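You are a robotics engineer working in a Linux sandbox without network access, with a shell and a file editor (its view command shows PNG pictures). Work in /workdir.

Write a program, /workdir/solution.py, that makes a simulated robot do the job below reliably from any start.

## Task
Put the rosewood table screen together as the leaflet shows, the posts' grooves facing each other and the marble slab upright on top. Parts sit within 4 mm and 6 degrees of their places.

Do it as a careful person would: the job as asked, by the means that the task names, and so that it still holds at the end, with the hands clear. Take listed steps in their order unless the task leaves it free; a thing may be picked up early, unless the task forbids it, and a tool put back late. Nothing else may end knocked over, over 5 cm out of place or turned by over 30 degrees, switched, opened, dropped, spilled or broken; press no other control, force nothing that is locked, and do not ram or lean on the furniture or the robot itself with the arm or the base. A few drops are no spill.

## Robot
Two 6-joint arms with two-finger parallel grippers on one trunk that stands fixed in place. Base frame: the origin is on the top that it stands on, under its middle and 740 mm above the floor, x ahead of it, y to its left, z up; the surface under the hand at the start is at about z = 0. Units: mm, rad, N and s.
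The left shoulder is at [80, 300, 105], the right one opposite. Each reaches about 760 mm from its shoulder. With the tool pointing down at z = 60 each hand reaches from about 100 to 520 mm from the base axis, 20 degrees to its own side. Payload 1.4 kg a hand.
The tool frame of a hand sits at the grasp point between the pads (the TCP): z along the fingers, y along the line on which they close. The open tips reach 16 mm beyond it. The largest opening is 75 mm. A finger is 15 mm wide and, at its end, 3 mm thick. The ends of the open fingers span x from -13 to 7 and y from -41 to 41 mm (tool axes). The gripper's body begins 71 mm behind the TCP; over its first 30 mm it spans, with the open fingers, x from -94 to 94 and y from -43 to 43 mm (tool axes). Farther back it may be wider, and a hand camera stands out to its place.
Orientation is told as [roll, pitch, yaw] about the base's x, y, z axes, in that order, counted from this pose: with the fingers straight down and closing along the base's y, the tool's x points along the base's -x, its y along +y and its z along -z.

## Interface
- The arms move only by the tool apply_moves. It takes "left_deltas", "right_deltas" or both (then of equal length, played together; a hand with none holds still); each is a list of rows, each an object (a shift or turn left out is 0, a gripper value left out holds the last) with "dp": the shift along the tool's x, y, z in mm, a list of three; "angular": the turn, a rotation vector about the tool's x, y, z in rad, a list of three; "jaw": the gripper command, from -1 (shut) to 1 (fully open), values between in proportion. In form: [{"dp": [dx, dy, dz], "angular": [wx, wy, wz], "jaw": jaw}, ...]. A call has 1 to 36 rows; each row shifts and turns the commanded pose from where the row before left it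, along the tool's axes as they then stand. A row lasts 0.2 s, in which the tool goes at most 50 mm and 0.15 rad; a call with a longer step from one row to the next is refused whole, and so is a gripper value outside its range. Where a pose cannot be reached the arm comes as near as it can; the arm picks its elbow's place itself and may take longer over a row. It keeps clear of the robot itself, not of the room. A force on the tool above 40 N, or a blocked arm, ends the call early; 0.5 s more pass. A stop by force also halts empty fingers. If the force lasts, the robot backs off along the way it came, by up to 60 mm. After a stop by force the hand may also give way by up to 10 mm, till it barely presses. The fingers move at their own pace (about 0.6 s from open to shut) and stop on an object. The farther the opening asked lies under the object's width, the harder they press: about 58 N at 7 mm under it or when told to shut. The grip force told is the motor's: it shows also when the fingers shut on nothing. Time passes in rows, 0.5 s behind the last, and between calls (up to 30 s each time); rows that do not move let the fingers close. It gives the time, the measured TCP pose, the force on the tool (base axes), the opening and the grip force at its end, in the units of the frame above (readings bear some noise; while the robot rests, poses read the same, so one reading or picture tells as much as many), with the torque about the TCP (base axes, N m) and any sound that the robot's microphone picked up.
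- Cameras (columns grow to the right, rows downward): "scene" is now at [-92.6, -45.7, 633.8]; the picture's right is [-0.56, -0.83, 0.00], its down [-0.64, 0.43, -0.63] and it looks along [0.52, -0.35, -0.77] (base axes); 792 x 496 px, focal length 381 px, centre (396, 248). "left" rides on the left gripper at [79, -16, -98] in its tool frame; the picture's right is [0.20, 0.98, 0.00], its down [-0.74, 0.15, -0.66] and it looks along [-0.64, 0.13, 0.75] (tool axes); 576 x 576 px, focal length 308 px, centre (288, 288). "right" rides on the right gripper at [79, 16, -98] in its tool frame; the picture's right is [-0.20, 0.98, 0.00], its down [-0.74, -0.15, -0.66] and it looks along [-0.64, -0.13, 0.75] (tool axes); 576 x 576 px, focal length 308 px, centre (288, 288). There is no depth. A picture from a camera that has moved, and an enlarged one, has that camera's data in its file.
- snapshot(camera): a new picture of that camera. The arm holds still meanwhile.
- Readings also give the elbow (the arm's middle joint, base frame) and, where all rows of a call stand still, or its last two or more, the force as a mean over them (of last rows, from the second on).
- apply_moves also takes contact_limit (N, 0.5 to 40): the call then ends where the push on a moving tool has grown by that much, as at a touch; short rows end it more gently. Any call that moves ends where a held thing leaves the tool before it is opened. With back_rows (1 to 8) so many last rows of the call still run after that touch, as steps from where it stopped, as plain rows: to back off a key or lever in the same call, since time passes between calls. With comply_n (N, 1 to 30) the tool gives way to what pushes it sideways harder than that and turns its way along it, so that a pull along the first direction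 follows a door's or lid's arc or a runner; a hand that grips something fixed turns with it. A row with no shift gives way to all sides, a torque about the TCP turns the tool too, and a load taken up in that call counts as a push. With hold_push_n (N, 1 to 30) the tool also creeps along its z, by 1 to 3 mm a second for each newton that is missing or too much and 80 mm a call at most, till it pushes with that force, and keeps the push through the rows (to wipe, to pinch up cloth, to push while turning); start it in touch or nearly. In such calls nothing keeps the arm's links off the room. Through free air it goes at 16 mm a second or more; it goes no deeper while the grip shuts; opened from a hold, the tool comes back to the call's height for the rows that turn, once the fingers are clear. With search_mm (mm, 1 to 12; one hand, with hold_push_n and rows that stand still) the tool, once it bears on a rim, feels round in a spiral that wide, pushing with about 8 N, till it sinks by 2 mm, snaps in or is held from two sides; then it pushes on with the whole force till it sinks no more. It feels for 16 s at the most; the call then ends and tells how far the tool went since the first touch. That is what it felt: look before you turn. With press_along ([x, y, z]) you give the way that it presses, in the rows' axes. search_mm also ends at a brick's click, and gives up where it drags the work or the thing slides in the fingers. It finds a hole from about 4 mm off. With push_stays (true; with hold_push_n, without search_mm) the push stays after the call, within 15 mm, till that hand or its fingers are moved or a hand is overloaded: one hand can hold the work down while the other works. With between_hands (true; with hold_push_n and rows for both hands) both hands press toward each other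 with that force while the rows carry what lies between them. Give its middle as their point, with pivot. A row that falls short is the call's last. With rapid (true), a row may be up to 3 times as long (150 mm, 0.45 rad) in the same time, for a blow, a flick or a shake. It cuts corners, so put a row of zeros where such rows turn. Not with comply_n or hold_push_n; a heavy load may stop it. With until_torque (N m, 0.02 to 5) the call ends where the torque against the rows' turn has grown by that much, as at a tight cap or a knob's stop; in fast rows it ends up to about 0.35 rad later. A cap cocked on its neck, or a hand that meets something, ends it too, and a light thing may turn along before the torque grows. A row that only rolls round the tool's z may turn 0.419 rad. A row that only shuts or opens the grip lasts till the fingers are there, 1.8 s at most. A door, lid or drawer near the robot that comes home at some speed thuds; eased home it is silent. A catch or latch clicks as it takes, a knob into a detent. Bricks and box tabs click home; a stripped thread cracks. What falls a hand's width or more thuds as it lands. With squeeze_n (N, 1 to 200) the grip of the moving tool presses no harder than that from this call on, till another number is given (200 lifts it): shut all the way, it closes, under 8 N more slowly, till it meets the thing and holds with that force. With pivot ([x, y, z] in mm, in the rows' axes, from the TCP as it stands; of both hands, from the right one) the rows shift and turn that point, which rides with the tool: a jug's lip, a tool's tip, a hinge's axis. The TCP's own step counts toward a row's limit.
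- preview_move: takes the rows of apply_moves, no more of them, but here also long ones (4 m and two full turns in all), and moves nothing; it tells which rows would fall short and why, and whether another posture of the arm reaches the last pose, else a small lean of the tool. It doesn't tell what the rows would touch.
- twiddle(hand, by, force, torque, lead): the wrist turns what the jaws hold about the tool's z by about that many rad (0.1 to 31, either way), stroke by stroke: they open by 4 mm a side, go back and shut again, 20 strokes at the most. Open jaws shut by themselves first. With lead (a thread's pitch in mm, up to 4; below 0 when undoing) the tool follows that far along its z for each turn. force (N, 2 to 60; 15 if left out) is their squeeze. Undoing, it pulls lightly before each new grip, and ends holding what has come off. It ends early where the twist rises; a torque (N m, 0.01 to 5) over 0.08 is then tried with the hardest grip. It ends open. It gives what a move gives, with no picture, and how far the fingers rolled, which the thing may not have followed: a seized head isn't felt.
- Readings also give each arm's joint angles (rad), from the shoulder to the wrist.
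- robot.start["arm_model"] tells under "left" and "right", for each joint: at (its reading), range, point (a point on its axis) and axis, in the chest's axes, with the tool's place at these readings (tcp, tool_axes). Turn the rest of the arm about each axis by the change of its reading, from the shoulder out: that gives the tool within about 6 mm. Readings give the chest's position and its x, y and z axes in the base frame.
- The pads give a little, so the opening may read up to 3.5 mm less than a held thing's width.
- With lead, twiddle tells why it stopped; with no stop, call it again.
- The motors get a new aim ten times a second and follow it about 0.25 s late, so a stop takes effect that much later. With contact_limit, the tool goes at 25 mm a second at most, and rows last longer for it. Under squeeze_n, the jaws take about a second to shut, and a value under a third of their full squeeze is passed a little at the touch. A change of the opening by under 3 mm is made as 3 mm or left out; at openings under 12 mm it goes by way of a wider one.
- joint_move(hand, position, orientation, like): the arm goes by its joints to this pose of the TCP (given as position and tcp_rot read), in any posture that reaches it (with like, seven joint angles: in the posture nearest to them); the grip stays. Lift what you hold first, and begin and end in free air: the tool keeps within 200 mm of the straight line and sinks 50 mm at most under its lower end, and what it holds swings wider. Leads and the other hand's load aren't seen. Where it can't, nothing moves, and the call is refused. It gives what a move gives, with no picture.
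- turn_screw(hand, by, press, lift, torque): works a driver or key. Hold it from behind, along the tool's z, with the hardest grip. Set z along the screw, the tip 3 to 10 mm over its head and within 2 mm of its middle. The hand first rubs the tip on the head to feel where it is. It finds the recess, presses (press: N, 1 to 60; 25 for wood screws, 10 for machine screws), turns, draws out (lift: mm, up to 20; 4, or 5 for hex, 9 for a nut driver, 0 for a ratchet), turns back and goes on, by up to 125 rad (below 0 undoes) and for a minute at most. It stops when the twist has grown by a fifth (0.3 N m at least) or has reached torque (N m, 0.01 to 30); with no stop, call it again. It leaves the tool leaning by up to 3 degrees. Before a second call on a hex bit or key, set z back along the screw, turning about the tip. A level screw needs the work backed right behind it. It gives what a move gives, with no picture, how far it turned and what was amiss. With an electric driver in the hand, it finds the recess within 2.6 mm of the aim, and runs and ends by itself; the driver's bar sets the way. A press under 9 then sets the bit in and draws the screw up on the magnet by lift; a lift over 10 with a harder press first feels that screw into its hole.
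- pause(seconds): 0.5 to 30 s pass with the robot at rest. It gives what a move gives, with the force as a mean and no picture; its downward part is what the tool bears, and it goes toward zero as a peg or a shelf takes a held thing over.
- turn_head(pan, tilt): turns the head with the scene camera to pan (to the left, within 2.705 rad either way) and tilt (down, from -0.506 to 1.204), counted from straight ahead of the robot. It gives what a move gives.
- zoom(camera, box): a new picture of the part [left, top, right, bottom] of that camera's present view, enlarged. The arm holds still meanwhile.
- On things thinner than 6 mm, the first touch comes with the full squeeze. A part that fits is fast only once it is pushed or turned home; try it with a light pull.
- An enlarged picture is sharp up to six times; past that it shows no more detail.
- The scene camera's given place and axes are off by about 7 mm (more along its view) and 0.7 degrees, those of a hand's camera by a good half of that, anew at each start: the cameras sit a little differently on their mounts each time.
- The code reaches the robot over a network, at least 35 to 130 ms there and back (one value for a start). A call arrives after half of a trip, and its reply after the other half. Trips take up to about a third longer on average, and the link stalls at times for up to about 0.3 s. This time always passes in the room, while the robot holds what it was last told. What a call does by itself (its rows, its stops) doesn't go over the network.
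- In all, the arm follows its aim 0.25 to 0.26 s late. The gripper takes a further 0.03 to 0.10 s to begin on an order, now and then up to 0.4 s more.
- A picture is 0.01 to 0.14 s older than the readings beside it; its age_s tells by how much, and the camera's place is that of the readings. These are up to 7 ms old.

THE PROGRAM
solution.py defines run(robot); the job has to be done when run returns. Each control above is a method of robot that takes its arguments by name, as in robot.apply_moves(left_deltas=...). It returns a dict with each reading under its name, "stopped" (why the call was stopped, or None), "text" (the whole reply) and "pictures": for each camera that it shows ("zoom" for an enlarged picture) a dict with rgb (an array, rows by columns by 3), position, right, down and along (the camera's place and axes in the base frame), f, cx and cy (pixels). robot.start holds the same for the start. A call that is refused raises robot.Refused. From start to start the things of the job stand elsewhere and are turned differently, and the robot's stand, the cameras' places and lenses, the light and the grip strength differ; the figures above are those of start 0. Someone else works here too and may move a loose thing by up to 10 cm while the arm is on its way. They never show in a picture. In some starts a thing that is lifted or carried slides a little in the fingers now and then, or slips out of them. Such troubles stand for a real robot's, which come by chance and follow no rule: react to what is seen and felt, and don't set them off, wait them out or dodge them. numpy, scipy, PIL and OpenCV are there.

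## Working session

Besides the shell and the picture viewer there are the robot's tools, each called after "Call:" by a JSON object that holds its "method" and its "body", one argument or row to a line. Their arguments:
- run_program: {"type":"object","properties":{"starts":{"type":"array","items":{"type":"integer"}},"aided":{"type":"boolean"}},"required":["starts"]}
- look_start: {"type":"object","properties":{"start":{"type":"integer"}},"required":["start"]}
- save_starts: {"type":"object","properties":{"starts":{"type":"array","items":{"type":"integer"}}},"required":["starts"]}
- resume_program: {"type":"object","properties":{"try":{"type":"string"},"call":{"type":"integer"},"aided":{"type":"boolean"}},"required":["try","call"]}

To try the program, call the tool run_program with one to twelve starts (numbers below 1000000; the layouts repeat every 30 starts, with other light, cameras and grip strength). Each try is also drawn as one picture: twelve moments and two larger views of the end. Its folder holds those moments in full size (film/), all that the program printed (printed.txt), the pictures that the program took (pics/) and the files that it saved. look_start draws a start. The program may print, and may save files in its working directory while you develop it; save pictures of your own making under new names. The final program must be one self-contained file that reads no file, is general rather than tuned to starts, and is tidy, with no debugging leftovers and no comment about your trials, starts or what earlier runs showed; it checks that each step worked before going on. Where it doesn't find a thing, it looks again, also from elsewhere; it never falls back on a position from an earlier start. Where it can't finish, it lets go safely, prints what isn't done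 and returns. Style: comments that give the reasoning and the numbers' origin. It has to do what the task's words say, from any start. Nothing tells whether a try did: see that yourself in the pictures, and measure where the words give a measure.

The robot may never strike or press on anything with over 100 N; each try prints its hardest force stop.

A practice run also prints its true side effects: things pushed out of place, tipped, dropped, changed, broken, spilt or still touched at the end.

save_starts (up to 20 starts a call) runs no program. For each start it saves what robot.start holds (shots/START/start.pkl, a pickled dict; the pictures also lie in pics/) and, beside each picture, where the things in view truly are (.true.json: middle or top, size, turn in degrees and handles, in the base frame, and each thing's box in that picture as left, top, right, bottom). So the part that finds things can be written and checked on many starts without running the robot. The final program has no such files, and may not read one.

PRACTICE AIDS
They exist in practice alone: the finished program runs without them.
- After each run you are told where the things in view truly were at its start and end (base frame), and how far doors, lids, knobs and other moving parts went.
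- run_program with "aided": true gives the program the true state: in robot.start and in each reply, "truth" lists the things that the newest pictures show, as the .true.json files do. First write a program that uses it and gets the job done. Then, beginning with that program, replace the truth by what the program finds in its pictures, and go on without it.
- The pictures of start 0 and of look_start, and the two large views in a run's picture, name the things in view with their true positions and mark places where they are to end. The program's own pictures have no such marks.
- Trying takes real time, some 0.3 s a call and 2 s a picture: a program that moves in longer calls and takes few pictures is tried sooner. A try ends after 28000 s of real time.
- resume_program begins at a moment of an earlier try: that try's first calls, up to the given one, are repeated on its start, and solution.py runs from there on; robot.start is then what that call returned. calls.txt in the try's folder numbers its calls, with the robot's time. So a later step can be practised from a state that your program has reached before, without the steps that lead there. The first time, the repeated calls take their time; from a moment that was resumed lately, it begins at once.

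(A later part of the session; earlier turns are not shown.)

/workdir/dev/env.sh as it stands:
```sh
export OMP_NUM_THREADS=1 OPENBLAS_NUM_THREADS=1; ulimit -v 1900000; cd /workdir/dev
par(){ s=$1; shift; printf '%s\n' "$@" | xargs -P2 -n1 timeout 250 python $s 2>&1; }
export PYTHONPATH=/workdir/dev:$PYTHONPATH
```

Call:
{"method": "run_program", "body": {
  "starts": [200,201,202,203,204,205,206,207,208,209]
}}

```text
start 200: the program ran to its end; ended at 968 s after 553 calls; force stops 0; side effects: none; picture: runs/074_start200/film.png
truly, at the start (base frame, mm): screen stand middle [357.0, -204.0, 14.0], turned 91.0 degrees; grooved post middle [162.0, -416.0, 9.0], turned 76.0 degrees; grooved post middle [250.0, -424.0, 9.0], turned 67.0 degrees; carved bracket middle [310.0, 91.0, 46.0], turned 169.0 degrees; carved bracket middle [302.0, 52.0, 46.0], turned 169.0 degrees; carved bracket middle [295.0, 12.0, 46.0], turned 169.0 degrees; carved bracket middle [287.0, -27.0, 46.0], turned 169.0 degrees; carved panel middle [345.0, 23.0, 25.0], turned -101.0 degrees; cross rail middle [414.0, -426.0, 8.0], turned -99.0 degrees; marble slab middle [391.0, 14.0, 89.0], turned -101.0 degrees; small block middle [378.0, 275.0, 11.0], turned 10.0 degrees; large cap block middle [413.0, 360.0, 18.0], turned -82.0 degrees; small block middle [388.0, 210.0, 11.0], turned -76.0 degrees; small block middle [306.0, 307.0, 11.0], turned -87.0 degrees; small block middle [306.0, 239.0, 11.0], turned -99.0 degrees; small block middle [306.0, 375.0, 11.0], turned -6.0 degrees
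truly, at the end (base frame, mm): screen stand middle [326.0, -214.0, 14.0], turned -15.0 degrees; grooved post middle [250.0, -194.0, 82.0], turned -14.0 degrees; grooved post middle [402.0, -234.0, 82.0], turned 165.0 degrees; carved bracket middle [409.0, -205.0, 53.0], turned 76.0 degrees; carved bracket middle [258.0, -166.0, 53.0], turned 75.0 degrees; carved bracket middle [394.0, -262.0, 53.0], turned -105.0 degrees; carved bracket middle [243.0, -223.0, 53.0], turned -105.0 degrees; carved panel middle [326.0, -214.0, 47.0], turned 165.0 degrees; cross rail middle [326.0, -214.0, 74.0], turned -14.0 degrees; marble slab middle [326.0, -214.0, 164.0], turned 166.0 degrees; small block middle [306.0, 375.0, 11.0], turned -6.0 degrees; small block middle [306.0, 307.0, 11.0], turned -87.0 degrees; small block middle [238.0, 307.0, 11.0], turned 5.0 degrees; large cap block middle [413.0, 360.0, 18.0], turned -82.0 degrees; small block middle [306.0, 239.0, 11.0], turned -99.0 degrees; small block middle [238.0, 239.0, 11.0], turned -102.0 degrees
c68 Trouble: the stand is not where it was.
c553 The screen is put together.
sdr> sdr> sdr> p1r p2r> p2r p2r b1r b2r b3l b3l* b4l* plr.. rlr.. sbr..
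end calls 553 pics 160 real 1425s sim 968s

start 201: the program ran to its end; ended at 1820 s after 1281 calls; force stops 0; side effects: none; picture: runs/074_start201/film.png
truly, at the start (base frame, mm): screen stand middle [215.0, -174.0, 14.0], turned -116.0 degrees; grooved post middle [148.0, -417.0, 9.0], turned 81.0 degrees; grooved post middle [213.0, -396.0, 9.0], turned 86.0 degrees; carved bracket middle [255.0, 139.0, 46.0], turned 148.0 degrees; carved bracket middle [234.0, 105.0, 46.0], turned 148.0 degrees; carved bracket middle [212.0, 71.0, 46.0], turned 148.0 degrees; carved bracket middle [191.0, 38.0, 46.0], turned 148.0 degrees; carved panel middle [264.0, 63.0, 25.0], turned -122.0 degrees; cross rail middle [388.0, -161.0, 8.0], turned 84.0 degrees; marble slab middle [302.0, 38.0, 89.0], turned -122.0 degrees; small block middle [338.0, 260.0, 11.0], turned -76.0 degrees; small block middle [328.0, 325.0, 11.0], turned 10.0 degrees; leaflet middle [539.0, -264.0, 133.0], turned -84.0 degrees; large cap block middle [363.0, 410.0, 18.0], turned -82.0 degrees; small block middle [256.0, 289.0, 11.0], turned -99.0 degrees; small block middle [256.0, 357.0, 11.0], turned -87.0 degrees
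truly, at the end (base frame, mm): screen stand middle [293.0, -172.0, 14.0], turned -178.0 degrees; grooved post middle [216.0, -174.0, 82.0], turned 2.0 degrees; grooved post middle [371.0, -169.0, 82.0], turned -178.0 degrees; carved bracket middle [272.0, 119.0, 39.0], turned -140.0 degrees; carved bracket middle [372.0, -198.0, 53.0], turned -88.0 degrees; carved bracket middle [371.0, -140.0, 53.0], turned 92.0 degrees; carved bracket middle [214.0, -145.0, 53.0], turned 92.0 degrees; carved panel middle [264.0, 67.0, 25.0], turned -125.0 degrees; cross rail middle [392.0, -43.0, 8.0], turned 30.0 degrees; marble slab middle [302.0, 44.0, 89.0], turned -124.0 degrees; small block middle [256.0, 357.0, 11.0], turned -87.0 degrees; small block middle [256.0, 425.0, 11.0], turned -6.0 degrees; large cap block middle [363.0, 410.0, 18.0], turned -82.0 degrees; small block middle [328.0, 325.0, 11.0], turned 10.0 degrees; small block middle [256.0, 289.0, 11.0], turned -99.0 degrees; small block middle [188.0, 357.0, 11.0], turned 5.0 degrees
c274 Trouble: the holder is not where it was.
c389 The bracket3 does not go home.
c402 The bracket3 does not go home.
c435 Trouble: the bracket3 had to be put back.
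c465 The bracket3 does not go home.
c478 The bracket3 does not go home.
c523 Trouble: the bracket3 had to be put back.
c626 The bracket4 does not go home.
c639 The bracket4 does not go home.
c677 Trouble: the bracket4 had to be put back.
c707 The bracket4 does not go home.
c721 The bracket4 does not go home.
c756 The bracket4 does not go home.
c756 Trouble: the bracket4 can be put nowhere.
c857 Trouble: not found: bracket4.
c914 Trouble: the bracket4 is not where it was.
c1010 Trouble: not found: bracket4.
c1044 Trouble: the bracket4 is not where it was.
c1143 Trouble: not found: bracket4.
c1240 Trouble: not found: bracket4.
c1279 Trouble: the bracket4 is not where it was.
c1281 Not done: bracket4, panel, rail, slab.
rlr> rlr> sdr> p1r* p2r> p2r p2r b1l b1l b1r*** b2l** b3l>******* b3l>************* b3l> b3r b4l>********* b4l>********** b4l> b4l> b4l>
end calls 1281 pics 603 real 2501s sim 1820s

start 202: the program ran to its end; ended at 1031 s after 628 calls; force stops 0; side effects: none; picture: runs/074_start202/film.png
truly, at the start (base frame, mm): screen stand middle [273.0, -291.0, 14.0], turned 169.0 degrees; grooved post middle [197.0, -535.0, 9.0], turned 91.0 degrees; grooved post middle [347.0, -566.0, 9.0], turned 104.0 degrees; carved bracket middle [204.0, -13.0, 46.0], turned 180.0 degrees; carved bracket middle [204.0, -53.0, 46.0], turned 180.0 degrees; carved bracket middle [203.0, -93.0, 46.0], turned 180.0 degrees; carved bracket middle [203.0, -133.0, 46.0], turned 180.0 degrees; carved panel middle [252.0, -73.0, 25.0], turned -90.0 degrees; cross rail middle [11.0, -490.0, 8.0], turned 98.0 degrees; marble slab middle [298.0, -73.0, 89.0], turned -90.0 degrees; large cap block middle [413.0, 260.0, 18.0], turned -82.0 degrees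; small block middle [306.0, 275.0, 11.0], turned -6.0 degrees; column plinth middle [328.0, 400.0, 69.0], turned -90.0 degrees; small block middle [378.0, 175.0, 11.0], turned 10.0 degrees; small block middle [306.0, 207.0, 11.0], turned -87.0 degrees; small block middle [238.0, 275.0, 11.0], turned -83.0 degrees
truly, at the end (base frame, mm): screen stand middle [317.0, -376.0, 14.0], turned -167.0 degrees; grooved post middle [393.0, -359.0, 82.0], turned -167.0 degrees; grooved post middle [241.0, -393.0, 82.0], turned 13.0 degrees; carved bracket middle [248.0, -422.0, 53.0], turned -77.0 degrees; carved bracket middle [235.0, -365.0, 53.0], turned 103.0 degrees; carved bracket middle [387.0, -330.0, 53.0], turned 103.0 degrees; carved panel middle [317.0, -376.0, 47.0], turned -167.0 degrees; cross rail middle [317.0, -376.0, 74.0], turned -167.0 degrees; marble slab middle [317.0, -376.0, 164.0], turned -167.0 degrees; column plinth middle [328.0, 400.0, 69.0], turned -90.0 degrees; small block middle [306.0, 275.0, 11.0], turned -6.0 degrees; large cap block middle [413.0, 260.0, 18.0], turned -82.0 degrees; small block middle [306.0, 207.0, 11.0], turned -87.0 degrees; small block middle [238.0, 207.0, 11.0], turned 5.0 degrees; small block middle [378.0, 175.0, 11.0], turned 10.0 degrees; small block middle [306.0, 139.0, 11.0], turned -99.0 degrees
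c91 Trouble: the stand is not where it was.
SHORT 461 ["right hand out of reach, approached as far as the arm can: row 1 (row 1: the arm would meet the robot's body; short by 5.0 mm and 0.017 rad)"]
SHORT 462 ["right hand out of reach, approached as far as the arm can: row 1 (row 1: the arm would meet the robot's body; short by 22.0 mm and 0.035 rad)"]
c462 Trouble: the hand does not get to the rail.
c577 The slab does not go home.
c628 The screen is put together.
sdr> sdr> sdr> p2r* p1r> p1r* p1r b1r* b2r b4r b3r plr.. rlr rlr.. sbr^^^^.^^^^^..
end calls 628 pics 190 real 1546s sim 1030s

start 203: the program ran to its end; ended at 1218 s after 704 calls; force stops 0; side effects: none; picture: runs/074_start203/film.png
truly, at the start (base frame, mm): screen stand middle [286.0, -218.0, 14.0], turned 25.0 degrees; grooved post middle [160.0, -456.0, 9.0], turned 105.0 degrees; carved bracket middle [339.0, 86.0, 46.0], turned 151.0 degrees; carved bracket middle [320.0, 51.0, 46.0], turned 151.0 degrees; carved bracket middle [300.0, 16.0, 46.0], turned 151.0 degrees; carved bracket middle [281.0, -19.0, 46.0], turned 151.0 degrees; carved panel middle [352.0, 11.0, 25.0], turned -119.0 degrees; cross rail middle [455.0, -483.0, 8.0], turned -50.0 degrees; marble slab middle [392.0, -12.0, 89.0], turned -119.0 degrees; small block middle [378.0, 275.0, 11.0], turned 10.0 degrees; large cap block middle [413.0, 360.0, 18.0], turned -82.0 degrees; small block middle [388.0, 210.0, 11.0], turned -76.0 degrees; small block middle [306.0, 307.0, 11.0], turned -87.0 degrees; small block middle [306.0, 239.0, 11.0], turned -99.0 degrees; small block middle [306.0, 375.0, 11.0], turned -6.0 degrees; small block middle [238.0, 307.0, 11.0], turned 5.0 degrees
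truly, at the end (base frame, mm): screen stand middle [321.0, -198.0, 14.0], turned -13.0 degrees; grooved post middle [244.0, -180.0, 82.0], turned -13.0 degrees; grooved post middle [397.0, -216.0, 82.0], turned 167.0 degrees; carved bracket middle [403.0, -188.0, 53.0], turned 77.0 degrees; carved bracket middle [252.0, -152.0, 53.0], turned 76.0 degrees; carved bracket middle [239.0, -209.0, 53.0], turned -103.0 degrees; carved bracket middle [390.0, -244.0, 53.0], turned -104.0 degrees; carved panel middle [321.0, -198.0, 47.0], turned 167.0 degrees; cross rail middle [320.0, -198.0, 74.0], turned -13.0 degrees; marble slab middle [320.0, -197.0, 164.0], turned 167.0 degrees; small block middle [306.0, 307.0, 11.0], turned -87.0 degrees; small block middle [306.0, 239.0, 11.0], turned -99.0 degrees; small block middle [238.0, 239.0, 11.0], turned -102.0 degrees; small block middle [378.0, 275.0, 11.0], turned 10.0 degrees; small block middle [388.0, 210.0, 11.0], turned -76.0 degrees
c159 Trouble: the right arm was stopped in row 17 (right hand): the held thing left the tool; the commanded pose is now the measured one.
notches scene post2 [0.92, 0.11, 0.05, 0.12]
c538 Trouble: the right arm was stopped in row 1 (right hand): the held thing left the tool; the commanded pose is now the measured one.
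c619 Trouble: the right arm was stopped in row 11 (right hand): the held thing left the tool; the commanded pose is now the measured one.
c704 The screen is put together.
sdr> sdr> p1r p2r> p2r p2r b1r b2r* b3l b3l* b4l> b4r plr.. rlr rlr^.. sbr sbr..
end calls 704 pics 225 real 1641s sim 1218s

start 204: the program ran to its end; ended at 1035 s after 622 calls; force stops 0; side effects: none; picture: runs/074_start204/film.png
truly, at the start (base frame, mm): screen stand middle [243.0, -223.0, 14.0], turned -96.0 degrees; grooved post middle [140.0, -411.0, 9.0], turned 103.0 degrees; grooved post middle [258.0, -441.0, 9.0], turned 104.0 degrees; carved bracket middle [247.0, 62.0, 46.0], turned -162.0 degrees; carved bracket middle [260.0, 24.0, 46.0], turned -162.0 degrees; carved bracket middle [272.0, -14.0, 46.0], turned -162.0 degrees; carved bracket middle [284.0, -52.0, 46.0], turned -162.0 degrees; carved panel middle [312.0, 19.0, 25.0], turned -72.0 degrees; cross rail middle [379.0, -343.0, 8.0], turned 91.0 degrees; marble slab middle [355.0, 34.0, 89.0], turned -72.0 degrees; small block middle [378.0, 275.0, 11.0], turned 10.0 degrees; large cap block middle [413.0, 360.0, 18.0], turned -82.0 degrees; small block middle [388.0, 210.0, 11.0], turned -76.0 degrees; small block middle [306.0, 307.0, 11.0], turned -87.0 degrees; small block middle [306.0, 239.0, 11.0], turned -99.0 degrees; small block middle [306.0, 375.0, 11.0], turned -6.0 degrees
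truly, at the end (base frame, mm): screen stand middle [344.0, -178.0, 14.0], turned 177.0 degrees; grooved post middle [266.0, -174.0, 82.0], turned -3.0 degrees; grooved post middle [422.0, -181.0, 82.0], turned 177.0 degrees; carved bracket middle [423.0, -153.0, 53.0], turned 87.0 degrees; carved bracket middle [267.0, -146.0, 53.0], turned 87.0 degrees; carved bracket middle [264.0, -204.0, 53.0], turned -93.0 degrees; carved panel middle [343.0, -178.0, 47.0], turned 177.0 degrees; cross rail middle [344.0, -178.0, 74.0], turned -2.0 degrees; marble slab middle [345.0, -178.0, 164.0], turned 177.0 degrees; small block middle [306.0, 375.0, 11.0], turned -6.0 degrees; small block middle [306.0, 307.0, 11.0], turned -87.0 degrees; small block middle [238.0, 307.0, 11.0], turned 5.0 degrees; large cap block middle [413.0, 360.0, 18.0], turned -82.0 degrees; small block middle [306.0, 239.0, 11.0], turned -99.0 degrees; small block middle [238.0, 239.0, 11.0], turned -102.0 degrees; small block middle [378.0, 275.0, 11.0], turned 10.0 degrees
c488 Trouble: the right arm was stopped in row 11 (right hand): the held thing left the tool; the commanded pose is now the measured one.
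c622 The screen is put together.
sdr> sdr> p1r p1r* p2r> p2r p2r b1r b2r b3l b3l b4l plr.. rlr rlr.^. sbr..
end calls 622 pics 171 real 1439s sim 1035s

start 205: the program ran to its end; ended at 995 s after 602 calls; force stops 0; side effects: none; picture: runs/074_start205/film.png
truly, at the start (base frame, mm): screen stand middle [185.0, -125.0, 14.0], turned 8.0 degrees; grooved post middle [293.0, -397.0, 9.0], turned 103.0 degrees; grooved post middle [214.0, -405.0, 9.0], turned 87.0 degrees; carved bracket middle [205.0, 150.0, 46.0], turned -165.0 degrees; carved bracket middle [215.0, 111.0, 46.0], turned -165.0 degrees; carved bracket middle [226.0, 73.0, 46.0], turned -165.0 degrees; carved bracket middle [236.0, 34.0, 46.0], turned -165.0 degrees; carved panel middle [267.0, 104.0, 25.0], turned -75.0 degrees; cross rail middle [262.0, -261.0, 8.0], turned 4.0 degrees; marble slab middle [312.0, 116.0, 89.0], turned -75.0 degrees; small block middle [338.0, 260.0, 11.0], turned -76.0 degrees; small block middle [328.0, 325.0, 11.0], turned 10.0 degrees; large cap block middle [363.0, 410.0, 18.0], turned -82.0 degrees; leaflet middle [472.0, -251.0, 133.0], turned -96.0 degrees; small block middle [256.0, 289.0, 11.0], turned -99.0 degrees; small block middle [256.0, 357.0, 11.0], turned -87.0 degrees
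truly, at the end (base frame, mm): screen stand middle [258.0, -158.0, 14.0], turned 1.0 degrees; grooved post middle [338.0, -157.0, 82.0], turned -179.0 degrees; grooved post middle [180.0, -159.0, 82.0], turned 1.0 degrees; carved bracket middle [336.0, -128.0, 53.0], turned 91.0 degrees; carved bracket middle [181.0, -189.0, 53.0], turned -89.0 degrees; carved bracket middle [180.0, -130.0, 53.0], turned 90.0 degrees; carved panel middle [258.0, -158.0, 47.0], turned -179.0 degrees; cross rail middle [259.0, -158.0, 74.0], turned 1.0 degrees; marble slab middle [260.0, -158.0, 164.0], turned -179.0 degrees; small block middle [256.0, 357.0, 11.0], turned -87.0 degrees; small block middle [256.0, 425.0, 11.0], turned -6.0 degrees; small block middle [328.0, 325.0, 11.0], turned 10.0 degrees; large cap block middle [363.0, 410.0, 18.0], turned -82.0 degrees; small block middle [256.0, 289.0, 11.0], turned -99.0 degrees; small block middle [188.0, 357.0, 11.0], turned 5.0 degrees; small block middle [188.0, 425.0, 11.0], turned -83.0 degrees
c121 Trouble: the post2 is not where it was.
SHORT 471 ["right hand out of reach, approached as far as the arm can: row 1 (row 1: the arm would meet the robot's body; short by 8.0 mm and 0.0 rad)"]
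c471 Trouble: the hand does not get to the rail.
c602 The screen is put together.
sdr> sdr> p1r p2r> p2r p2r b1r* b2l b2l* b3r* b4l* plr.. rlr rlr.. sbr..
end calls 602 pics 179 real 1382s sim 995s

start 206: the program ran to its end; ended at 1109 s after 646 calls; force stops 0; side effects: none; picture: runs/074_start206/film.png
truly, at the start (base frame, mm): screen stand middle [186.0, -96.0, 14.0], turned -163.0 degrees; grooved post middle [161.0, -315.0, 9.0], turned 67.0 degrees; grooved post middle [301.0, -298.0, 9.0], turned 97.0 degrees; carved bracket middle [204.0, 213.0, 46.0], turned 164.0 degrees; carved bracket middle [193.0, 175.0, 46.0], turned 164.0 degrees; carved bracket middle [182.0, 136.0, 46.0], turned 164.0 degrees; carved bracket middle [171.0, 98.0, 46.0], turned 164.0 degrees; carved panel middle [233.0, 142.0, 25.0], turned -106.0 degrees; cross rail middle [353.0, -109.0, 8.0], turned -76.0 degrees; marble slab middle [278.0, 129.0, 89.0], turned -106.0 degrees; small block middle [338.0, 360.0, 11.0], turned -76.0 degrees; small block middle [328.0, 425.0, 11.0], turned 10.0 degrees; leaflet middle [538.0, -167.0, 133.0], turned -91.0 degrees; small block middle [256.0, 389.0, 11.0], turned -99.0 degrees; large cap block middle [363.0, 510.0, 18.0], turned -82.0 degrees; slotted holder middle [230.0, 143.0, 11.0], turned -106.0 degrees
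truly, at the end (base frame, mm): screen stand middle [219.0, -104.0, 14.0], turned -165.0 degrees; grooved post middle [143.0, -123.0, 82.0], turned 15.0 degrees; grooved post middle [294.0, -84.0, 82.0], turned -165.0 degrees; carved bracket middle [287.0, -56.0, 53.0], turned 105.0 degrees; carved bracket middle [151.0, -152.0, 53.0], turned -75.0 degrees; carved bracket middle [136.0, -95.0, 53.0], turned 105.0 degrees; carved panel middle [219.0, -104.0, 47.0], turned -165.0 degrees; cross rail middle [219.0, -104.0, 74.0], turned -165.0 degrees; marble slab middle [219.0, -103.0, 164.0], turned -165.0 degrees; small block middle [256.0, 389.0, 11.0], turned -99.0 degrees; small block middle [338.0, 360.0, 11.0], turned -76.0 degrees; small block middle [328.0, 425.0, 11.0], turned 10.0 degrees; small block middle [256.0, 457.0, 11.0], turned -87.0 degrees; small block middle [188.0, 389.0, 11.0], turned -102.0 degrees; small block middle [188.0, 457.0, 11.0], turned 5.0 degrees; large cap block middle [363.0, 510.0, 18.0], turned -82.0 degrees
c646 The screen is put together.
sdr> sdr> p1r* p2r> p2r p2r b1l b1l** b2l> b2r b3l> b3r* b4l> b4r plr.. rlr.. sbr..
end calls 646 pics 176 real 1534s sim 1109s

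start 207: the program ran to its end; ended at 1192 s after 658 calls; force stops 0; side effects: none; picture: runs/074_start207/film.png
truly, at the start (base frame, mm): screen stand middle [281.0, 94.0, 14.0], turned -144.0 degrees; grooved post middle [77.0, 142.0, 9.0], turned 41.0 degrees; grooved post middle [86.0, -35.0, 9.0], turned 33.0 degrees; carved bracket middle [323.0, 468.0, 46.0], turned 157.0 degrees; carved bracket middle [308.0, 431.0, 46.0], turned 157.0 degrees; carved bracket middle [293.0, 394.0, 46.0], turned 157.0 degrees; carved bracket middle [277.0, 357.0, 46.0], turned 157.0 degrees; carved panel middle [345.0, 394.0, 25.0], turned -113.0 degrees; cross rail middle [167.0, -97.0, 8.0], turned -106.0 degrees; marble slab middle [387.0, 376.0, 89.0], turned -113.0 degrees; slotted holder middle [341.0, 396.0, 11.0], turned -113.0 degrees; leaflet middle [499.0, -37.0, 133.0], turned -131.0 degrees; small block middle [598.0, 544.0, 11.0], turned -40.0 degrees; small block middle [598.0, 448.0, 11.0], turned -144.0 degrees
truly, at the end (base frame, mm): screen stand middle [222.0, 99.0, 14.0], turned -58.0 degrees; grooved post middle [263.0, 33.0, 82.0], turned 122.0 degrees; grooved post middle [180.0, 166.0, 82.0], turned -58.0 degrees; carved bracket middle [238.0, 18.0, 53.0], turned -148.0 degrees; carved bracket middle [155.0, 150.0, 53.0], turned -148.0 degrees; carved panel middle [221.0, 100.0, 47.0], turned 122.0 degrees; cross rail middle [222.0, 98.0, 74.0], turned -58.0 degrees; marble slab middle [221.0, 99.0, 164.0], turned 122.0 degrees; slotted holder middle [342.0, 395.0, 11.0], turned -112.0 degrees; leaflet middle [499.0, -37.0, 133.0], turned -131.0 degrees
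c109 Trouble: the left arm was stopped in row 3 (left hand): the held thing left the tool; the commanded pose is now the measured one.
notches scene post1 [0.88, 0.06, 0.09, 0.16]
c658 The screen is put together.
sdl> sdl> p1l> p2l> p2r p2r p1l> p1r* p1r b4l* b3l b2l* b1l> b1l**** pll.. rll.. sbl..
end calls 658 pics 188 real 1735s sim 1192s

start 208: the program ran to its end; ended at 1099 s after 662 calls; force stops 0; side effects: none; picture: runs/074_start208/film.png
truly, at the start (base frame, mm): screen stand middle [367.0, -204.0, 14.0], turned -67.0 degrees; grooved post middle [141.0, -373.0, 9.0], turned 85.0 degrees; grooved post middle [226.0, -451.0, 9.0], turned 68.0 degrees; carved bracket middle [170.0, 69.0, 46.0], turned -164.0 degrees; carved bracket middle [181.0, 31.0, 46.0], turned -164.0 degrees; carved bracket middle [192.0, -8.0, 46.0], turned -164.0 degrees; carved bracket middle [203.0, -46.0, 46.0], turned -164.0 degrees; carved panel middle [233.0, 25.0, 25.0], turned -74.0 degrees; cross rail middle [355.0, -430.0, 8.0], turned 94.0 degrees; marble slab middle [277.0, 37.0, 89.0], turned -74.0 degrees; small block middle [378.0, 275.0, 11.0], turned 10.0 degrees; large cap block middle [413.0, 360.0, 18.0], turned -82.0 degrees; small block middle [388.0, 210.0, 11.0], turned -76.0 degrees; small block middle [306.0, 307.0, 11.0], turned -87.0 degrees; small block middle [306.0, 239.0, 11.0], turned -99.0 degrees; small block middle [306.0, 375.0, 11.0], turned -6.0 degrees
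truly, at the end (base frame, mm): screen stand middle [303.0, -241.0, 14.0], turned 166.0 degrees; grooved post middle [228.0, -221.0, 82.0], turned -14.0 degrees; grooved post middle [379.0, -260.0, 82.0], turned 166.0 degrees; carved bracket middle [386.0, -232.0, 53.0], turned 76.0 degrees; carved bracket middle [235.0, -193.0, 53.0], turned 76.0 degrees; carved bracket middle [220.0, -250.0, 53.0], turned -104.0 degrees; carved bracket middle [372.0, -288.0, 53.0], turned -104.0 degrees; cross rail middle [304.0, -240.0, 74.0], turned 166.0 degrees; marble slab middle [304.0, -240.0, 164.0], turned 166.0 degrees; small block middle [306.0, 307.0, 11.0], turned -87.0 degrees; column plinth middle [328.0, 500.0, 69.0], turned -90.0 degrees; large cap block middle [413.0, 360.0, 18.0], turned -82.0 degrees; small block middle [306.0, 239.0, 11.0], turned -99.0 degrees; small block middle [238.0, 239.0, 11.0], turned -102.0 degrees; small block middle [378.0, 275.0, 11.0], turned 10.0 degrees; small block middle [388.0, 210.0, 11.0], turned -76.0 degrees
c91 Trouble: the stand is not where it was.
c592 Trouble: the hand does not get to the slab.
c662 The screen is put together.
sdr> sdr> sdr> p1r p1r* p2r> p2r p2r b1r b2r* b3r> b3r b4r> b4r* plr.. rlr.. sbr sbr..
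end calls 662 pics 201 real 1568s sim 1099s

start 209: the program ran to its end; ended at 938 s after 571 calls; force stops 0; side effects: none; picture: runs/074_start209/film.png
truly, at the start (base frame, mm): screen stand middle [308.0, -342.0, 14.0], turned -162.0 degrees; grooved post middle [142.0, -475.0, 9.0], turned 113.0 degrees; grooved post middle [239.0, -540.0, 9.0], turned 92.0 degrees; carved bracket middle [184.0, -16.0, 46.0], turned -180.0 degrees; carved bracket middle [184.0, -56.0, 46.0], turned -180.0 degrees; carved bracket middle [184.0, -96.0, 46.0], turned -180.0 degrees; carved bracket middle [184.0, -136.0, 46.0], turned -180.0 degrees; carved panel middle [232.0, -76.0, 25.0], turned -90.0 degrees; cross rail middle [377.0, -576.0, 8.0], turned -60.0 degrees; marble slab middle [278.0, -76.0, 89.0], turned -90.0 degrees; large cap block middle [413.0, 260.0, 18.0], turned -82.0 degrees; small block middle [306.0, 275.0, 11.0], turned -6.0 degrees; column plinth middle [328.0, 400.0, 69.0], turned -90.0 degrees; small block middle [378.0, 175.0, 11.0], turned 10.0 degrees; small block middle [306.0, 207.0, 11.0], turned -87.0 degrees; leaflet middle [587.0, -289.0, 133.0], turned -93.0 degrees
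truly, at the end (base frame, mm): screen stand middle [304.0, -340.0, 14.0], turned -162.0 degrees; grooved post middle [379.0, -315.0, 82.0], turned -162.0 degrees; grooved post middle [229.0, -365.0, 82.0], turned 18.0 degrees; carved bracket middle [240.0, -392.0, 53.0], turned -72.0 degrees; carved bracket middle [221.0, -337.0, 53.0], turned 109.0 degrees; carved bracket middle [369.0, -288.0, 53.0], turned 109.0 degrees; carved panel middle [305.0, -340.0, 47.0], turned -162.0 degrees; cross rail middle [305.0, -340.0, 74.0], turned 18.0 degrees; marble slab middle [303.0, -341.0, 164.0], turned -162.0 degrees; column plinth middle [328.0, 400.0, 69.0], turned -90.0 degrees; small block middle [306.0, 275.0, 11.0], turned -6.0 degrees; small block middle [238.0, 275.0, 11.0], turned -83.0 degrees; large cap block middle [413.0, 260.0, 18.0], turned -82.0 degrees; small block middle [306.0, 207.0, 11.0], turned -87.0 degrees; small block middle [238.0, 207.0, 11.0], turned 5.0 degrees; small block middle [378.0, 175.0, 11.0], turned 10.0 degrees
c516 The slab does not go home.
c571 The screen is put together.
p1r> p1r> p1r p2r> p2r p2r* b1r* b2r b3r b4r plr.. rlr.. sbr^^^^^..
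end calls 571 pics 177 real 1365s sim 938s
```

```bash
cd /workdir/dev; . ./env.sh; ./lg 74_start201 255 440 | cut -c1-170 | head -170
```

```text
[258] fit 99 c258 l holder True-MOVED 0.25/0.53 sh0.76 f 308 [-10.6 -2.1 16.8 -1.1 1.4 -0.5]
[258] fit 100 c258 l stand None 0.48/0.73 sh0.06 f 308 [-10.3 -1.3 -0.2 0. 0.1 -0.6]
[258] fit 101 c258 l rail False-MOVED 0.23/0.89 sh0.45 f 308 [3.2 -14.6 -0.1 -0. -0. -1.3]
[262] fit 102 c262 l holder True-MOVED 0.21/0.37 sh0.69 f 308 [-19.7 -8.9 -1.8 -1.1 1. 3.5]
[262] fit 103 c262 l stand True 0.41/0.50 sh0.13 f 308 [-10.9 -6.3 0.3 -0.1 -0. -0.8]
[262] fit 104 c262 l rail True-MOVED 0.41/0.67 sh0.50 f 308 [-2.4 -43.9 -0.4 -0.1 -0.1 3. ]
[265] fit 105 c265 l holder False 0.18/0.28 sh0.73 f 308 [0.2 -0.1 0.3 -0.1 -0. -0. ]
[265] fit 106 c265 l stand True 0.36/0.40 sh0.48 f 308 [-2.3 3. -0.8 0.3 -0.5 0.4]
[268] fit 107 c268 l stand True-MOVED 0.36/0.56 sh0.62 f 308 [0.6 19.6 1.6 1.4 0.1 1. ]
[268] fit 108 c268 l rail True-MOVED 0.13/0.88 sh0.43 f 308 [-7.1 -8.6 -0. -0. 0. 0.2]
[268] ## c268 864s plan(5s) bracket1:l -> bracket2 tilt 55 drop 0
[269] jaw 20 -> 20.2
[273] fit 109 c273 l holder False 0.14/0.14 sh0.47 f 489 [-0. -3.4 0.6 -0.1 -0.2 0.6]
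[273] fit 110 c273 l bracket1 True-MOVED 0.29/0.37/0.45 sh0.96 f 489 [2.3 -11.6 16.3 2.1 0.7 0.7]
[274] fit 111 c274 s holder False 0.10/0.31 sh0.38 f 1196 [2.8 -2.2 -0.1 -0. 0. -0.1]
[274] ## c274 Trouble: the holder is not where it was.
[276] ## take stock
[277] fit 112 c277 s stand True-MOVED 0.24/0.71 sh0.92 f 1196 [-1.7 -13.3 0.1 -0. 0. -0.6]
[278] fit 113 c278 s rail True-MOVED 0.28/0.79 sh1.00 f 1471 [6.3 12.6 -0.1 -0. -0.3 -0.7]
[283] credit holder support 0.16 match 0.72 size 1128 -> 0
[283] credit holder support 0.54 match 0.98 size 1128 -> 506
[283] fit 114 c283 s holder id 0.16/0.54 sh0.71 f 1350 [13.8 -1.7 0.2 0.1 -0. 3. ]
[286] credit leaflet2 support 0.65 match 0.98 size 149 -> 227
[286] fit 115 c286 s leaflet2 id 0.65 sh0.58 f 944 [-5.3 11. 1.4 0. 0.1 -1.6]
[286] ## c286 887s plan(1s) bracket1:r -> bracket2 tilt 0 drop 0
[287] jaw 20 -> 20.2
[291] fit 116 c291 r holder True 0.37/0.36 sh0.69 f 504 [-0.1 -0.9 0.3 0.1 0. -0.1]
[291] fit 117 c291 r bracket1 True-MOVED 0.18/0.51/0.69 sh0.95 f 504 [2. 4.6 -10. -3.3 -0.4 -1.6]
[292] line to [206.3 34.3 85.6] miss [2.5 0.5 1.1] F [0.1 -3.2 0.1] w 20.2
[293] fit 118 c293 r holder True 0.43/0.43 sh0.63 f 308 [0.9 0.2 0.1 -0. -0.1 -0. ]
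[293] fit 119 c293 r bracket1 True 0.62/0.63/0.65 sh0.93 f 308 [-1.5 0.5 -4.1 -0.3 -0.5 0.2]
[294] line to [205.7 35.7 72. ] miss [0. 0.5 0.6] F [0.2 -0.8 0.9] w 20.2
[294] settled [0. 0.5 0.6] rot [0.3 0.1 -0.4] F [0.2 -0.8 0.9]
[295] line to [205.7 35.7 60. ] miss [-0.2 4.9 -2.8] F [0.8 2. 2.5] w 20.2
[296] line to [205.7 35.7 60. ] miss [0.4 4.4 -2.3] F [-1.3 -3.6 3. ] w 20.2
[297] jaw 0.0 -> 7.1
[298] line to [206.9 34.3 96.3] miss [-1.2 -3.6 2.4] F [1.2 0.6 -0.6] w 7.1
[299] line to [206.9 34.3 104.3] miss [-0.9 -3.1 2.4] F [-0.7 -2.3 -2.1] w 7.1
[300] fit 120 c300 r bracket1 True 0.70/0.66/0.68 sh0.67 f 935 [-1.7 -0.6 -0.2 -0.3 0.1 -0.3]
[304] fit 121 c304 r stand True 0.62/0.62 sh0.52 f 436 [0.4 0.2 -0.3 -0.1 0. -0.2]
[305] line to [220.7 -159.8 91.9] miss [-0.6 -0.3 -1.7] F [-1.2 -0.1 0.2] w 7.1
[306] fit 122 c306 r stand True 0.56/0.57 sh0.56 f 362 [-0.2 -0.3 -0.2 -0.1 0.1 0.1]
[307] line to [220.9 -163.8 85.9] miss [-1. -0.2 -0.8] F [0.5 0.3 1.2] w 7.1
[308] line to [220.9 -163.8 85.9] miss [0.4 0.3 1.7] F [1.4 0.3 1.9] w 7.1
[308] settled [0.3 0.6 1.7] rot [-0.1 -0.2 0.2] F [1.4 0.3 1.9]
[311] fit 123 c311 s stand True 0.62/0.62 sh0.20 f 1169 [-1.7 0.3 0. 0. 0. 0.1]
[312] fit 124 c312 r stand True 0.56/0.56 sh0.54 f 308 [0. 0.2 0.1 -0. -0. -0.1]
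[313] line to [220.7 -163.8 85.9] miss [0.2 0.6 -0.1] F [-0.5 -0.3 1.4] w 7.1
[313] settled [0.2 0.7 -0.1] rot [0.1 -0. -0. ] F [-0.5 -0.3 1.4]
[314] line to [220.7 -163.8 72.4] miss [1. 0.5 -1.1] F [-0.2 -0.6 0.9] w 7.1
[315] line to [220.7 -163.8 61.4] miss [0.7 0.5 -5.1] F [0.4 -0.1 6.1] w 7.1
[316] line to [220.7 -163.8 66.5] miss [0.3 1.1 -0.2] F [-0.2 0.8 1.5] w 7.1
[316] ## rub 1.6 [0.7 0.6 -5.1] -> [0.4 1.5 -5.3]
[317] line to [220.7 -163.8 66.7] miss [0.2 0.9 -0. ] F [-0.8 0.3 1.3] w 7.1
[317] ## rub 2.4 [0.4 1.5 -5.3] -> [0.4 1. -5.3]
[318] line to [220.7 -163.8 66.7] miss [1.1 0.1 0.2] F [-1.7 -1.2 2.1] w 7.1
[318] ## rub 3.2 [0.4 1. -5.3] -> [1.2 0.1 -5.1]
[319] line to [219.6 -163.8 66.5] miss [0.1 0.6 -0.2] F [-0.5 0.9 -0.2] w 7.1
[320] jaw 20 -> 20.2
[321] line to [219.3 -152.8 83.1] miss [-0.4 1.6 0.1] F [-0.6 -2.2 -1.8] w 20.2
[322] line to [218.8 -132.8 113.1] miss [0. 1.6 0.8] F [-1.5 -2.5 -1.3] w 20.2
[323] fit 125 c323 r stand True 0.62/0.63 sh0.45 f 444 [-1.8 1.5 -0.4 -0. 0.2 0.1]
[323] ## c323 970s plan(2s) bracket2:l -> bracket1 tilt 55 drop 0
[327] jaw 20 -> 20.2
[330] fit 126 c330 l holder False 0.21/0.22 sh0.49 f 363 [0.1 3. 0.7 0.3 -0. -0.8]
[330] fit 127 c330 l bracket2 True 0.41/0.34/0.52 sh0.71 f 363 [-2. 3.9 -1.6 0.5 0.5 -0.3]
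[331] fit 128 c331 s holder True 0.55/0.54 sh0.40 f 1302 [-0.3 0.6 -0.5 0. -0. 0.5]
[332] line to [213.3 79.7 79.6] miss [0.1 -0.9 -0.6] F [-0.9 -0.7 2.1] w 20.2
[333] fit 129 c333 l holder False 0.14/0.13 sh0.53 f 352 [0.7 -2.1 -2. 0.1 0.2 -0.9]
[333] fit 130 c333 l bracket2 True 0.28/0.28/0.40 sh0.81 f 352 [-0.3 -0.9 -0.8 -0.1 0.1 0.2]
[334] fit 131 c334 s holder True 0.51/0.49 sh0.41 f 1313 [-0.1 0.2 -0. 0. 0. 0. ]
[335] line to [213.1 79.6 69.6] miss [0.2 0.1 -1.4] F [-0.6 -0.7 0.8] w 20.2
[335] settled [0.2 0.1 -1.4] rot [0.2 0.1 0.1] F [-0.6 -0.7 0.8]
[336] line to [213.1 79.6 57.6] miss [-0.2 -0.5 0.8] F [0. -0.2 2. ] w 20.2
[337] jaw 0.0 -> 7.3
[338] line to [212.4 78.8 82.4] miss [1.6 -0.9 2.6] F [0.3 0. -1.2] w 7.1
[339] line to [212.4 78.8 98.4] miss [1.1 -0.5 2.8] F [1.4 -0.4 -1. ] w 7.1
[340] fit 132 c340 l bracket2 True-MOVED 0.23/0.28/0.55 sh0.46 f 699 [-13.5 -1. 13.5 -0.7 4.3 0.1]
[345] fit 133 c345 l bracket2 True 0.68/0.68/0.68 sh0.47 f 411 [-0.6 -0. 0.2 -0.2 -0.2 0.3]
[345] fit 134 c345 l stand True-MOVED 0.47/0.70 sh0.24 f 411 [-6.7 10.8 -0.8 0.3 0.2 1.2]
[346] line to [368.6 -136.2 78.6] miss [2.1 0.8 1.8] F [3.3 -1.5 1.5] w 7.1
[347] fit 135 c347 l bracket2 True 0.64/0.66/0.67 sh0.47 f 386 [-0.5 -0. 0. -0.1 0. 0.2]
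[347] fit 136 c347 l stand True 0.54/0.53 sh0.25 f 386 [-5.3 -1.8 1. 0. 0. -0.3]
[348] line to [366.5 -141.1 72.7] miss [1.5 -0.2 0.7] F [-0.1 0.6 1.5] w 7.1
[349] line to [366.5 -141.1 72.7] miss [-0.8 0. 1.9] F [0.5 0.1 0.4] w 7.1
[350] line to [366.5 -141.1 72.7] miss [-0.1 -0.6 0.3] F [1.1 -0.2 0.4] w 7.1
[350] settled [-0.2 -0.6 0.3] rot [0.2 0. 0. ] F [1.1 -0.2 0.4]
[351] fit 137 c351 s stand True-MOVED 0.21/0.61 sh0.77 f 1205 [7.8 -9.2 0.3 0. -0. -1.1]
[352] fit 138 c352 l bracket2 True 0.62/0.63/0.62 sh0.47 f 382 [-0.2 0. 0.1 -0.1 0. 0.2]
[352] fit 139 c352 l stand True-MOVED 0.38/0.50 sh0.24 f 382 [-6.7 7.3 -0.1 0.1 0. 0.4]
[353] line to [368.5 -144. 72.7] miss [0.3 0.6 -0.2] F [0.1 0.1 1.3] w 7.1
[353] settled [0.1 0.7 -0.2] rot [-0.1 0. -0.3] F [0.1 0.1 1.3]
[354] line to [368.5 -144. 59.2] miss [-0.8 1.1 -5. ] F [-0.4 -1.6 1.6] w 7.1
[355] line to [368.5 -144. 64.2] miss [0.7 -2.4 4.8] F [-4.2 1.8 1.4] w 7.1
[355] ## rub 1.6 [-0.8 1.4 -4.9] -> [1.1 -2.9 -0.2]
[356] line to [368.5 -144. 48.2] miss [-1. 1.6 -7.6] F [-0.5 0.8 3.5] w 7.1
[357] line to [368.5 -144. 55.8] miss [0.8 -4.9 5.9] F [0.2 0.1 3.6] w 7.1
[357] ## rub 1.6 [-1. 2.1 -7.6] -> [1.3 -5.9 -1.9]
[358] line to [367.7 -139.1 49.9] miss [-0.7 0.7 -0.9] F [0.8 -1.2 0.7] w 7.1
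[359] jaw 20 -> 20.2
[360] line to [367.5 -128.1 66.6] miss [-0.6 0.3 -2.5] F [1.8 -2. -0.5] w 20.2
[361] line to [367.1 -112.5 89.9] miss [-1.4 0.3 -1.4] F [1.8 -2. 0. ] w 20.2
[362] fit 140 c362 l stand True-MOVED 0.31/0.56 sh0.36 f 429 [1.7 12.7 -1. 0.4 0.3 -0.2]
[362] fit 141 c362 l bracket2 True 0.62/0.63/0.63 sh0.85 f 429 [-0.4 -0.1 1.3 0.1 -0.4 0.1]
[362] ## c362 1056s plan(2s) bracket3:l -> ([130.0, -10.0], -120) tilt 24 drop 0
[363] jaw 20 -> 20.2
[368] fit 142 c368 l holder False 0.13/0.21 sh0.59 f 417 [1.2 -1.1 2.1 -0.2 -0.3 0.4]
[368] fit 143 c368 l bracket3 True 0.38/0.39/0.38 sh0.91 f 417 [-1.4 6.1 -0.6 1.6 0.7 -1.5]
[369] fit 144 c369 s holder True-MOVED 0.32/0.42 sh0.56 f 1313 [0.8 1.8 -0.1 0. 0. -0.9]
[370] line to [242.5 113. 76.9] miss [-2.1 -1. -0.1] F [-1.5 -0.2 1.3] w 20.2
[371] fit 145 c371 l holder False 0.11/0.20 sh0.50 f 308 [-0.5 2.1 -0.7 0. 0. 0.4]
[371] fit 146 c371 l bracket3 True 0.30/0.39/0.42 sh0.71 f 308 [0.7 -3.6 0.2 -0.6 -0. 0.6]
[372] fit 147 c372 s holder True 0.38/0.38 sh0.52 f 1326 [-0.3 0.8 -0.1 0. -0. -0.2]
[373] line to [241.7 112.6 66.9] miss [-0.3 0.4 -0.1] F [-0.3 -1. 1.5] w 20.2
[373] settled [-0.3 0.4 -0.1] rot [-0. -0.1 0. ] F [-0.3 -1. 1.5]
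[374] line to [241.7 112.6 54.9] miss [1. -0.1 0.3] F [1. 0.2 1.2] w 20.2
[375] jaw 0.0 -> 7.3
[376] line to [240. 111.4 79.4] miss [1.2 -1.2 0.9] F [0.9 -0.4 -2. ] w 7.3
[377] line to [240. 111.4 95.4] miss [0.7 -1.2 0.7] F [0.3 -0.7 -0.6] w 7.3
[378] fit 148 c378 l bracket3 True 0.35/0.40/0.45 sh0.46 f 722 [-0.6 0.8 0.1 0.5 1.2 -0.7]
[382] fit 149 c382 l bracket3 True-MOVED 0.30/0.45/0.50 sh0.53 f 740 [-4.2 -0.5 4.3 -0.8 1.5 -0.3]
[383] line to [129.8 -10.1 71.6] miss [1.8 0.4 0.4] F [0.6 -2.5 1.6] w 7.1
[384] fit 150 c384 l bracket3 True 0.48/0.53/0.51 sh0.53 f 702 [-0.4 -0.2 0.4 -0.1 -0.2 -0.3]
[385] line to [129.2 -11.1 50.6] miss [-0.2 -0.3 -0.1] F [0.2 0.1 3.6] w 7.1
[385] settled [-0.2 -0.5 -0.1] rot [-0.1 -0.2 -0. ] F [0.2 0.1 3.6]
[387] fit 151 c387 l bracket3 True 0.45/0.48/0.49 sh0.53 f 705 [-0.2 -0.1 0.1 -0. -0.1 -0.1]
[388] line to [129.2 -11.2 50.6] miss [0.6 0.6 -0.2] F [0.6 0.5 2.2] w 7.1
[388] settled [0.5 0.6 -0.2] rot [0.1 -0. -0.2] F [0.6 0.5 2.2]
[389] line to [129.2 -11.2 40.1] miss [-1.1 0.5 -10.3] F [-0.6 1.3 11.6] w 7.1
[389] ## c389 The bracket3 does not go home.
[390] line to [130.3 -11.7 68.4] miss [-0.1 -0.8 1.2] F [0.8 0.7 -2.3] w 7.1
[391] line to [130.3 -11.7 76.4] miss [-0.2 -1.6 1. ] F [-0.4 0.6 -1.4] w 7.1
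[392] fit 152 c392 l bracket3 True 0.49/0.52/0.53 sh0.53 f 710 [-0.2 -0.1 0.2 -0. -0. -0.2]
[395] fit 153 c395 l bracket3 True 0.46/0.50/0.51 sh0.53 f 710 [-0.1 -0.1 0.1 -0.1 -0. -0.1]
[396] line to [129.7 -10.4 71.4] miss [1.5 -0.8 1.8] F [-0.5 1.2 -0.5] w 7.1
[397] fit 154 c397 l bracket3 True 0.47/0.49/0.51 sh0.53 f 710 [-0.1 -0. 0.1 -0. -0. -0. ]
[398] line to [129.2 -11.3 50.5] miss [-0.3 0.2 -0. ] F [-0.6 0.5 2.3] w 7.1
[398] settled [-0.3 0.1 -0. ] rot [0. -0.1 -0.1] F [-0.6 0.5 2.3]
[400] fit 155 c400 l bracket3 True 0.45/0.47/0.47 sh0.53 f 710 [-0.1 -0. 0.1 -0. 0. -0.1]
[401] line to [129.2 -11.3 50.5] miss [-0. 0. -0.2] F [0.3 -0.5 2.4] w 7.1
[401] settled [-0. -0.2 -0.2] rot [-0. -0.2 0.1] F [0.3 -0.5 2.4]
[402] line to [129.2 -11.3 40. ] miss [-0.5 0.5 -10.5] F [-0.1 -0.4 11.5] w 7.1
[402] ## c402 The bracket3 does not go home.
[403] line to [129.7 -11.8 68.3] miss [0.1 -2.1 1.6] F [-0.2 -0.7 -0.3] w 7.1
[404] line to [129.7 -11.8 76.3] miss [-0.1 -1.2 2.1] F [-0.6 0.7 -2.9] w 7.1
[405] fit 156 c405 l bracket3 True 0.48/0.52/0.52 sh0.53 f 716 [-0.1 -0.1 0.1 -0. 0. -0.1]
[409] fit 157 c409 l bracket3 True 0.34/0.36/0.39 sh0.53 f 363 [-0.1 -0. 0. 0. -0. -0. ]
[409] fit 158 c409 l holder False 0.14/0.13 sh0.53 f 363 [1.1 -1.9 1.8 -0.2 -0.3 -0.4]
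[410] fit 159 c410 s holder True 0.38/0.41 sh0.56 f 1327 [-0.2 0.9 -0.1 -0. -0. -0.2]
[411] line to [244. 111.7 78.2] miss [-0.4 0.2 -0.6] F [0.3 -0.8 0.2] w 7.1
[412] fit 160 c412 l bracket3 True 0.31/0.33/0.34 sh0.53 f 349 [-0.1 -0. 0.1 -0. -0. 0. ]
[412] fit 161 c412 l holder False 0.14/0.20 sh0.51 f 349 [2.1 -3.3 2.3 -0.3 -0.4 -0.4]
[413] fit 162 c413 s holder True 0.36/0.39 sh0.54 f 1335 [0.1 0.2 -0. -0. -0. 0. ]
[414] line to [244.2 111.8 72.2] miss [0.1 0. -0.3] F [-1.1 0.3 1. ] w 7.1
[414] settled [0.3 0.3 -0.3] rot [-0.3 -0. 0.3] F [-1.1 0.3 1. ]
[415] fit 163 c415 s holder True 0.38/0.40 sh0.52 f 1313 [0. 0. -0. -0. -0. 0.]
[416] fit 164 c416 l bracket3 True 0.40/0.40/0.43 sh0.53 f 308 [-0.1 -0. -0. 0. 0. -0. ]
[416] fit 165 c416 l holder False 0.16/0.19 sh0.48 f 308 [3.7 4. 1.8 0.1 -0.5 0.6]
[417] fit 166 c417 s holder True 0.39/0.41 sh0.53 f 1327 [0. 0. -0. -0. -0. -0.]
[418] line to [244.2 111.9 72.3] miss [0.7 0.2 -0. ] F [-0.5 0.1 0.8] w 7.1
[418] settled [0.8 0.2 -0. ] rot [-0.3 -0.1 -0.5] F [-0.5 0.1 0.8]
[419] line to [244.2 111.9 58.8] miss [-0. 0.6 -8.6] F [-0.6 1. 10.7] w 7.1
[420] line to [244.2 111.9 67.4] miss [0.9 0. -0.2] F [-1.2 1.5 3.5] w 7.1
[420] ## rub 1.6 [-0. 0.9 -8.6] -> [0.9 -0.1 -8.8]
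[421] line to [244.2 111.9 67.7] miss [0.2 -0.6 0.2] F [-3.5 1.2 4. ] w 7.1
[421] ## rub 2.4 [0.9 -0.1 -8.8] -> [0.3 -0.6 -8.6]
[422] line to [244.2 111.9 67.5] miss [0.3 -0.4 -0.2] F [-3.4 1.8 2. ] w 7.1
[422] ## rub 3.2 [0.3 -0.6 -8.6] -> [0.2 -0.4 -8.8]
[423] line to [241.3 113.8 67.7] miss [-1.2 0.9 0.7] F [-0.5 -0.5 1.6] w 7.1
[424] line to [241.3 113.8 67.7] miss [1. -0.2 5.4] F [-1.2 1.3 -1.4] w 7.1
```

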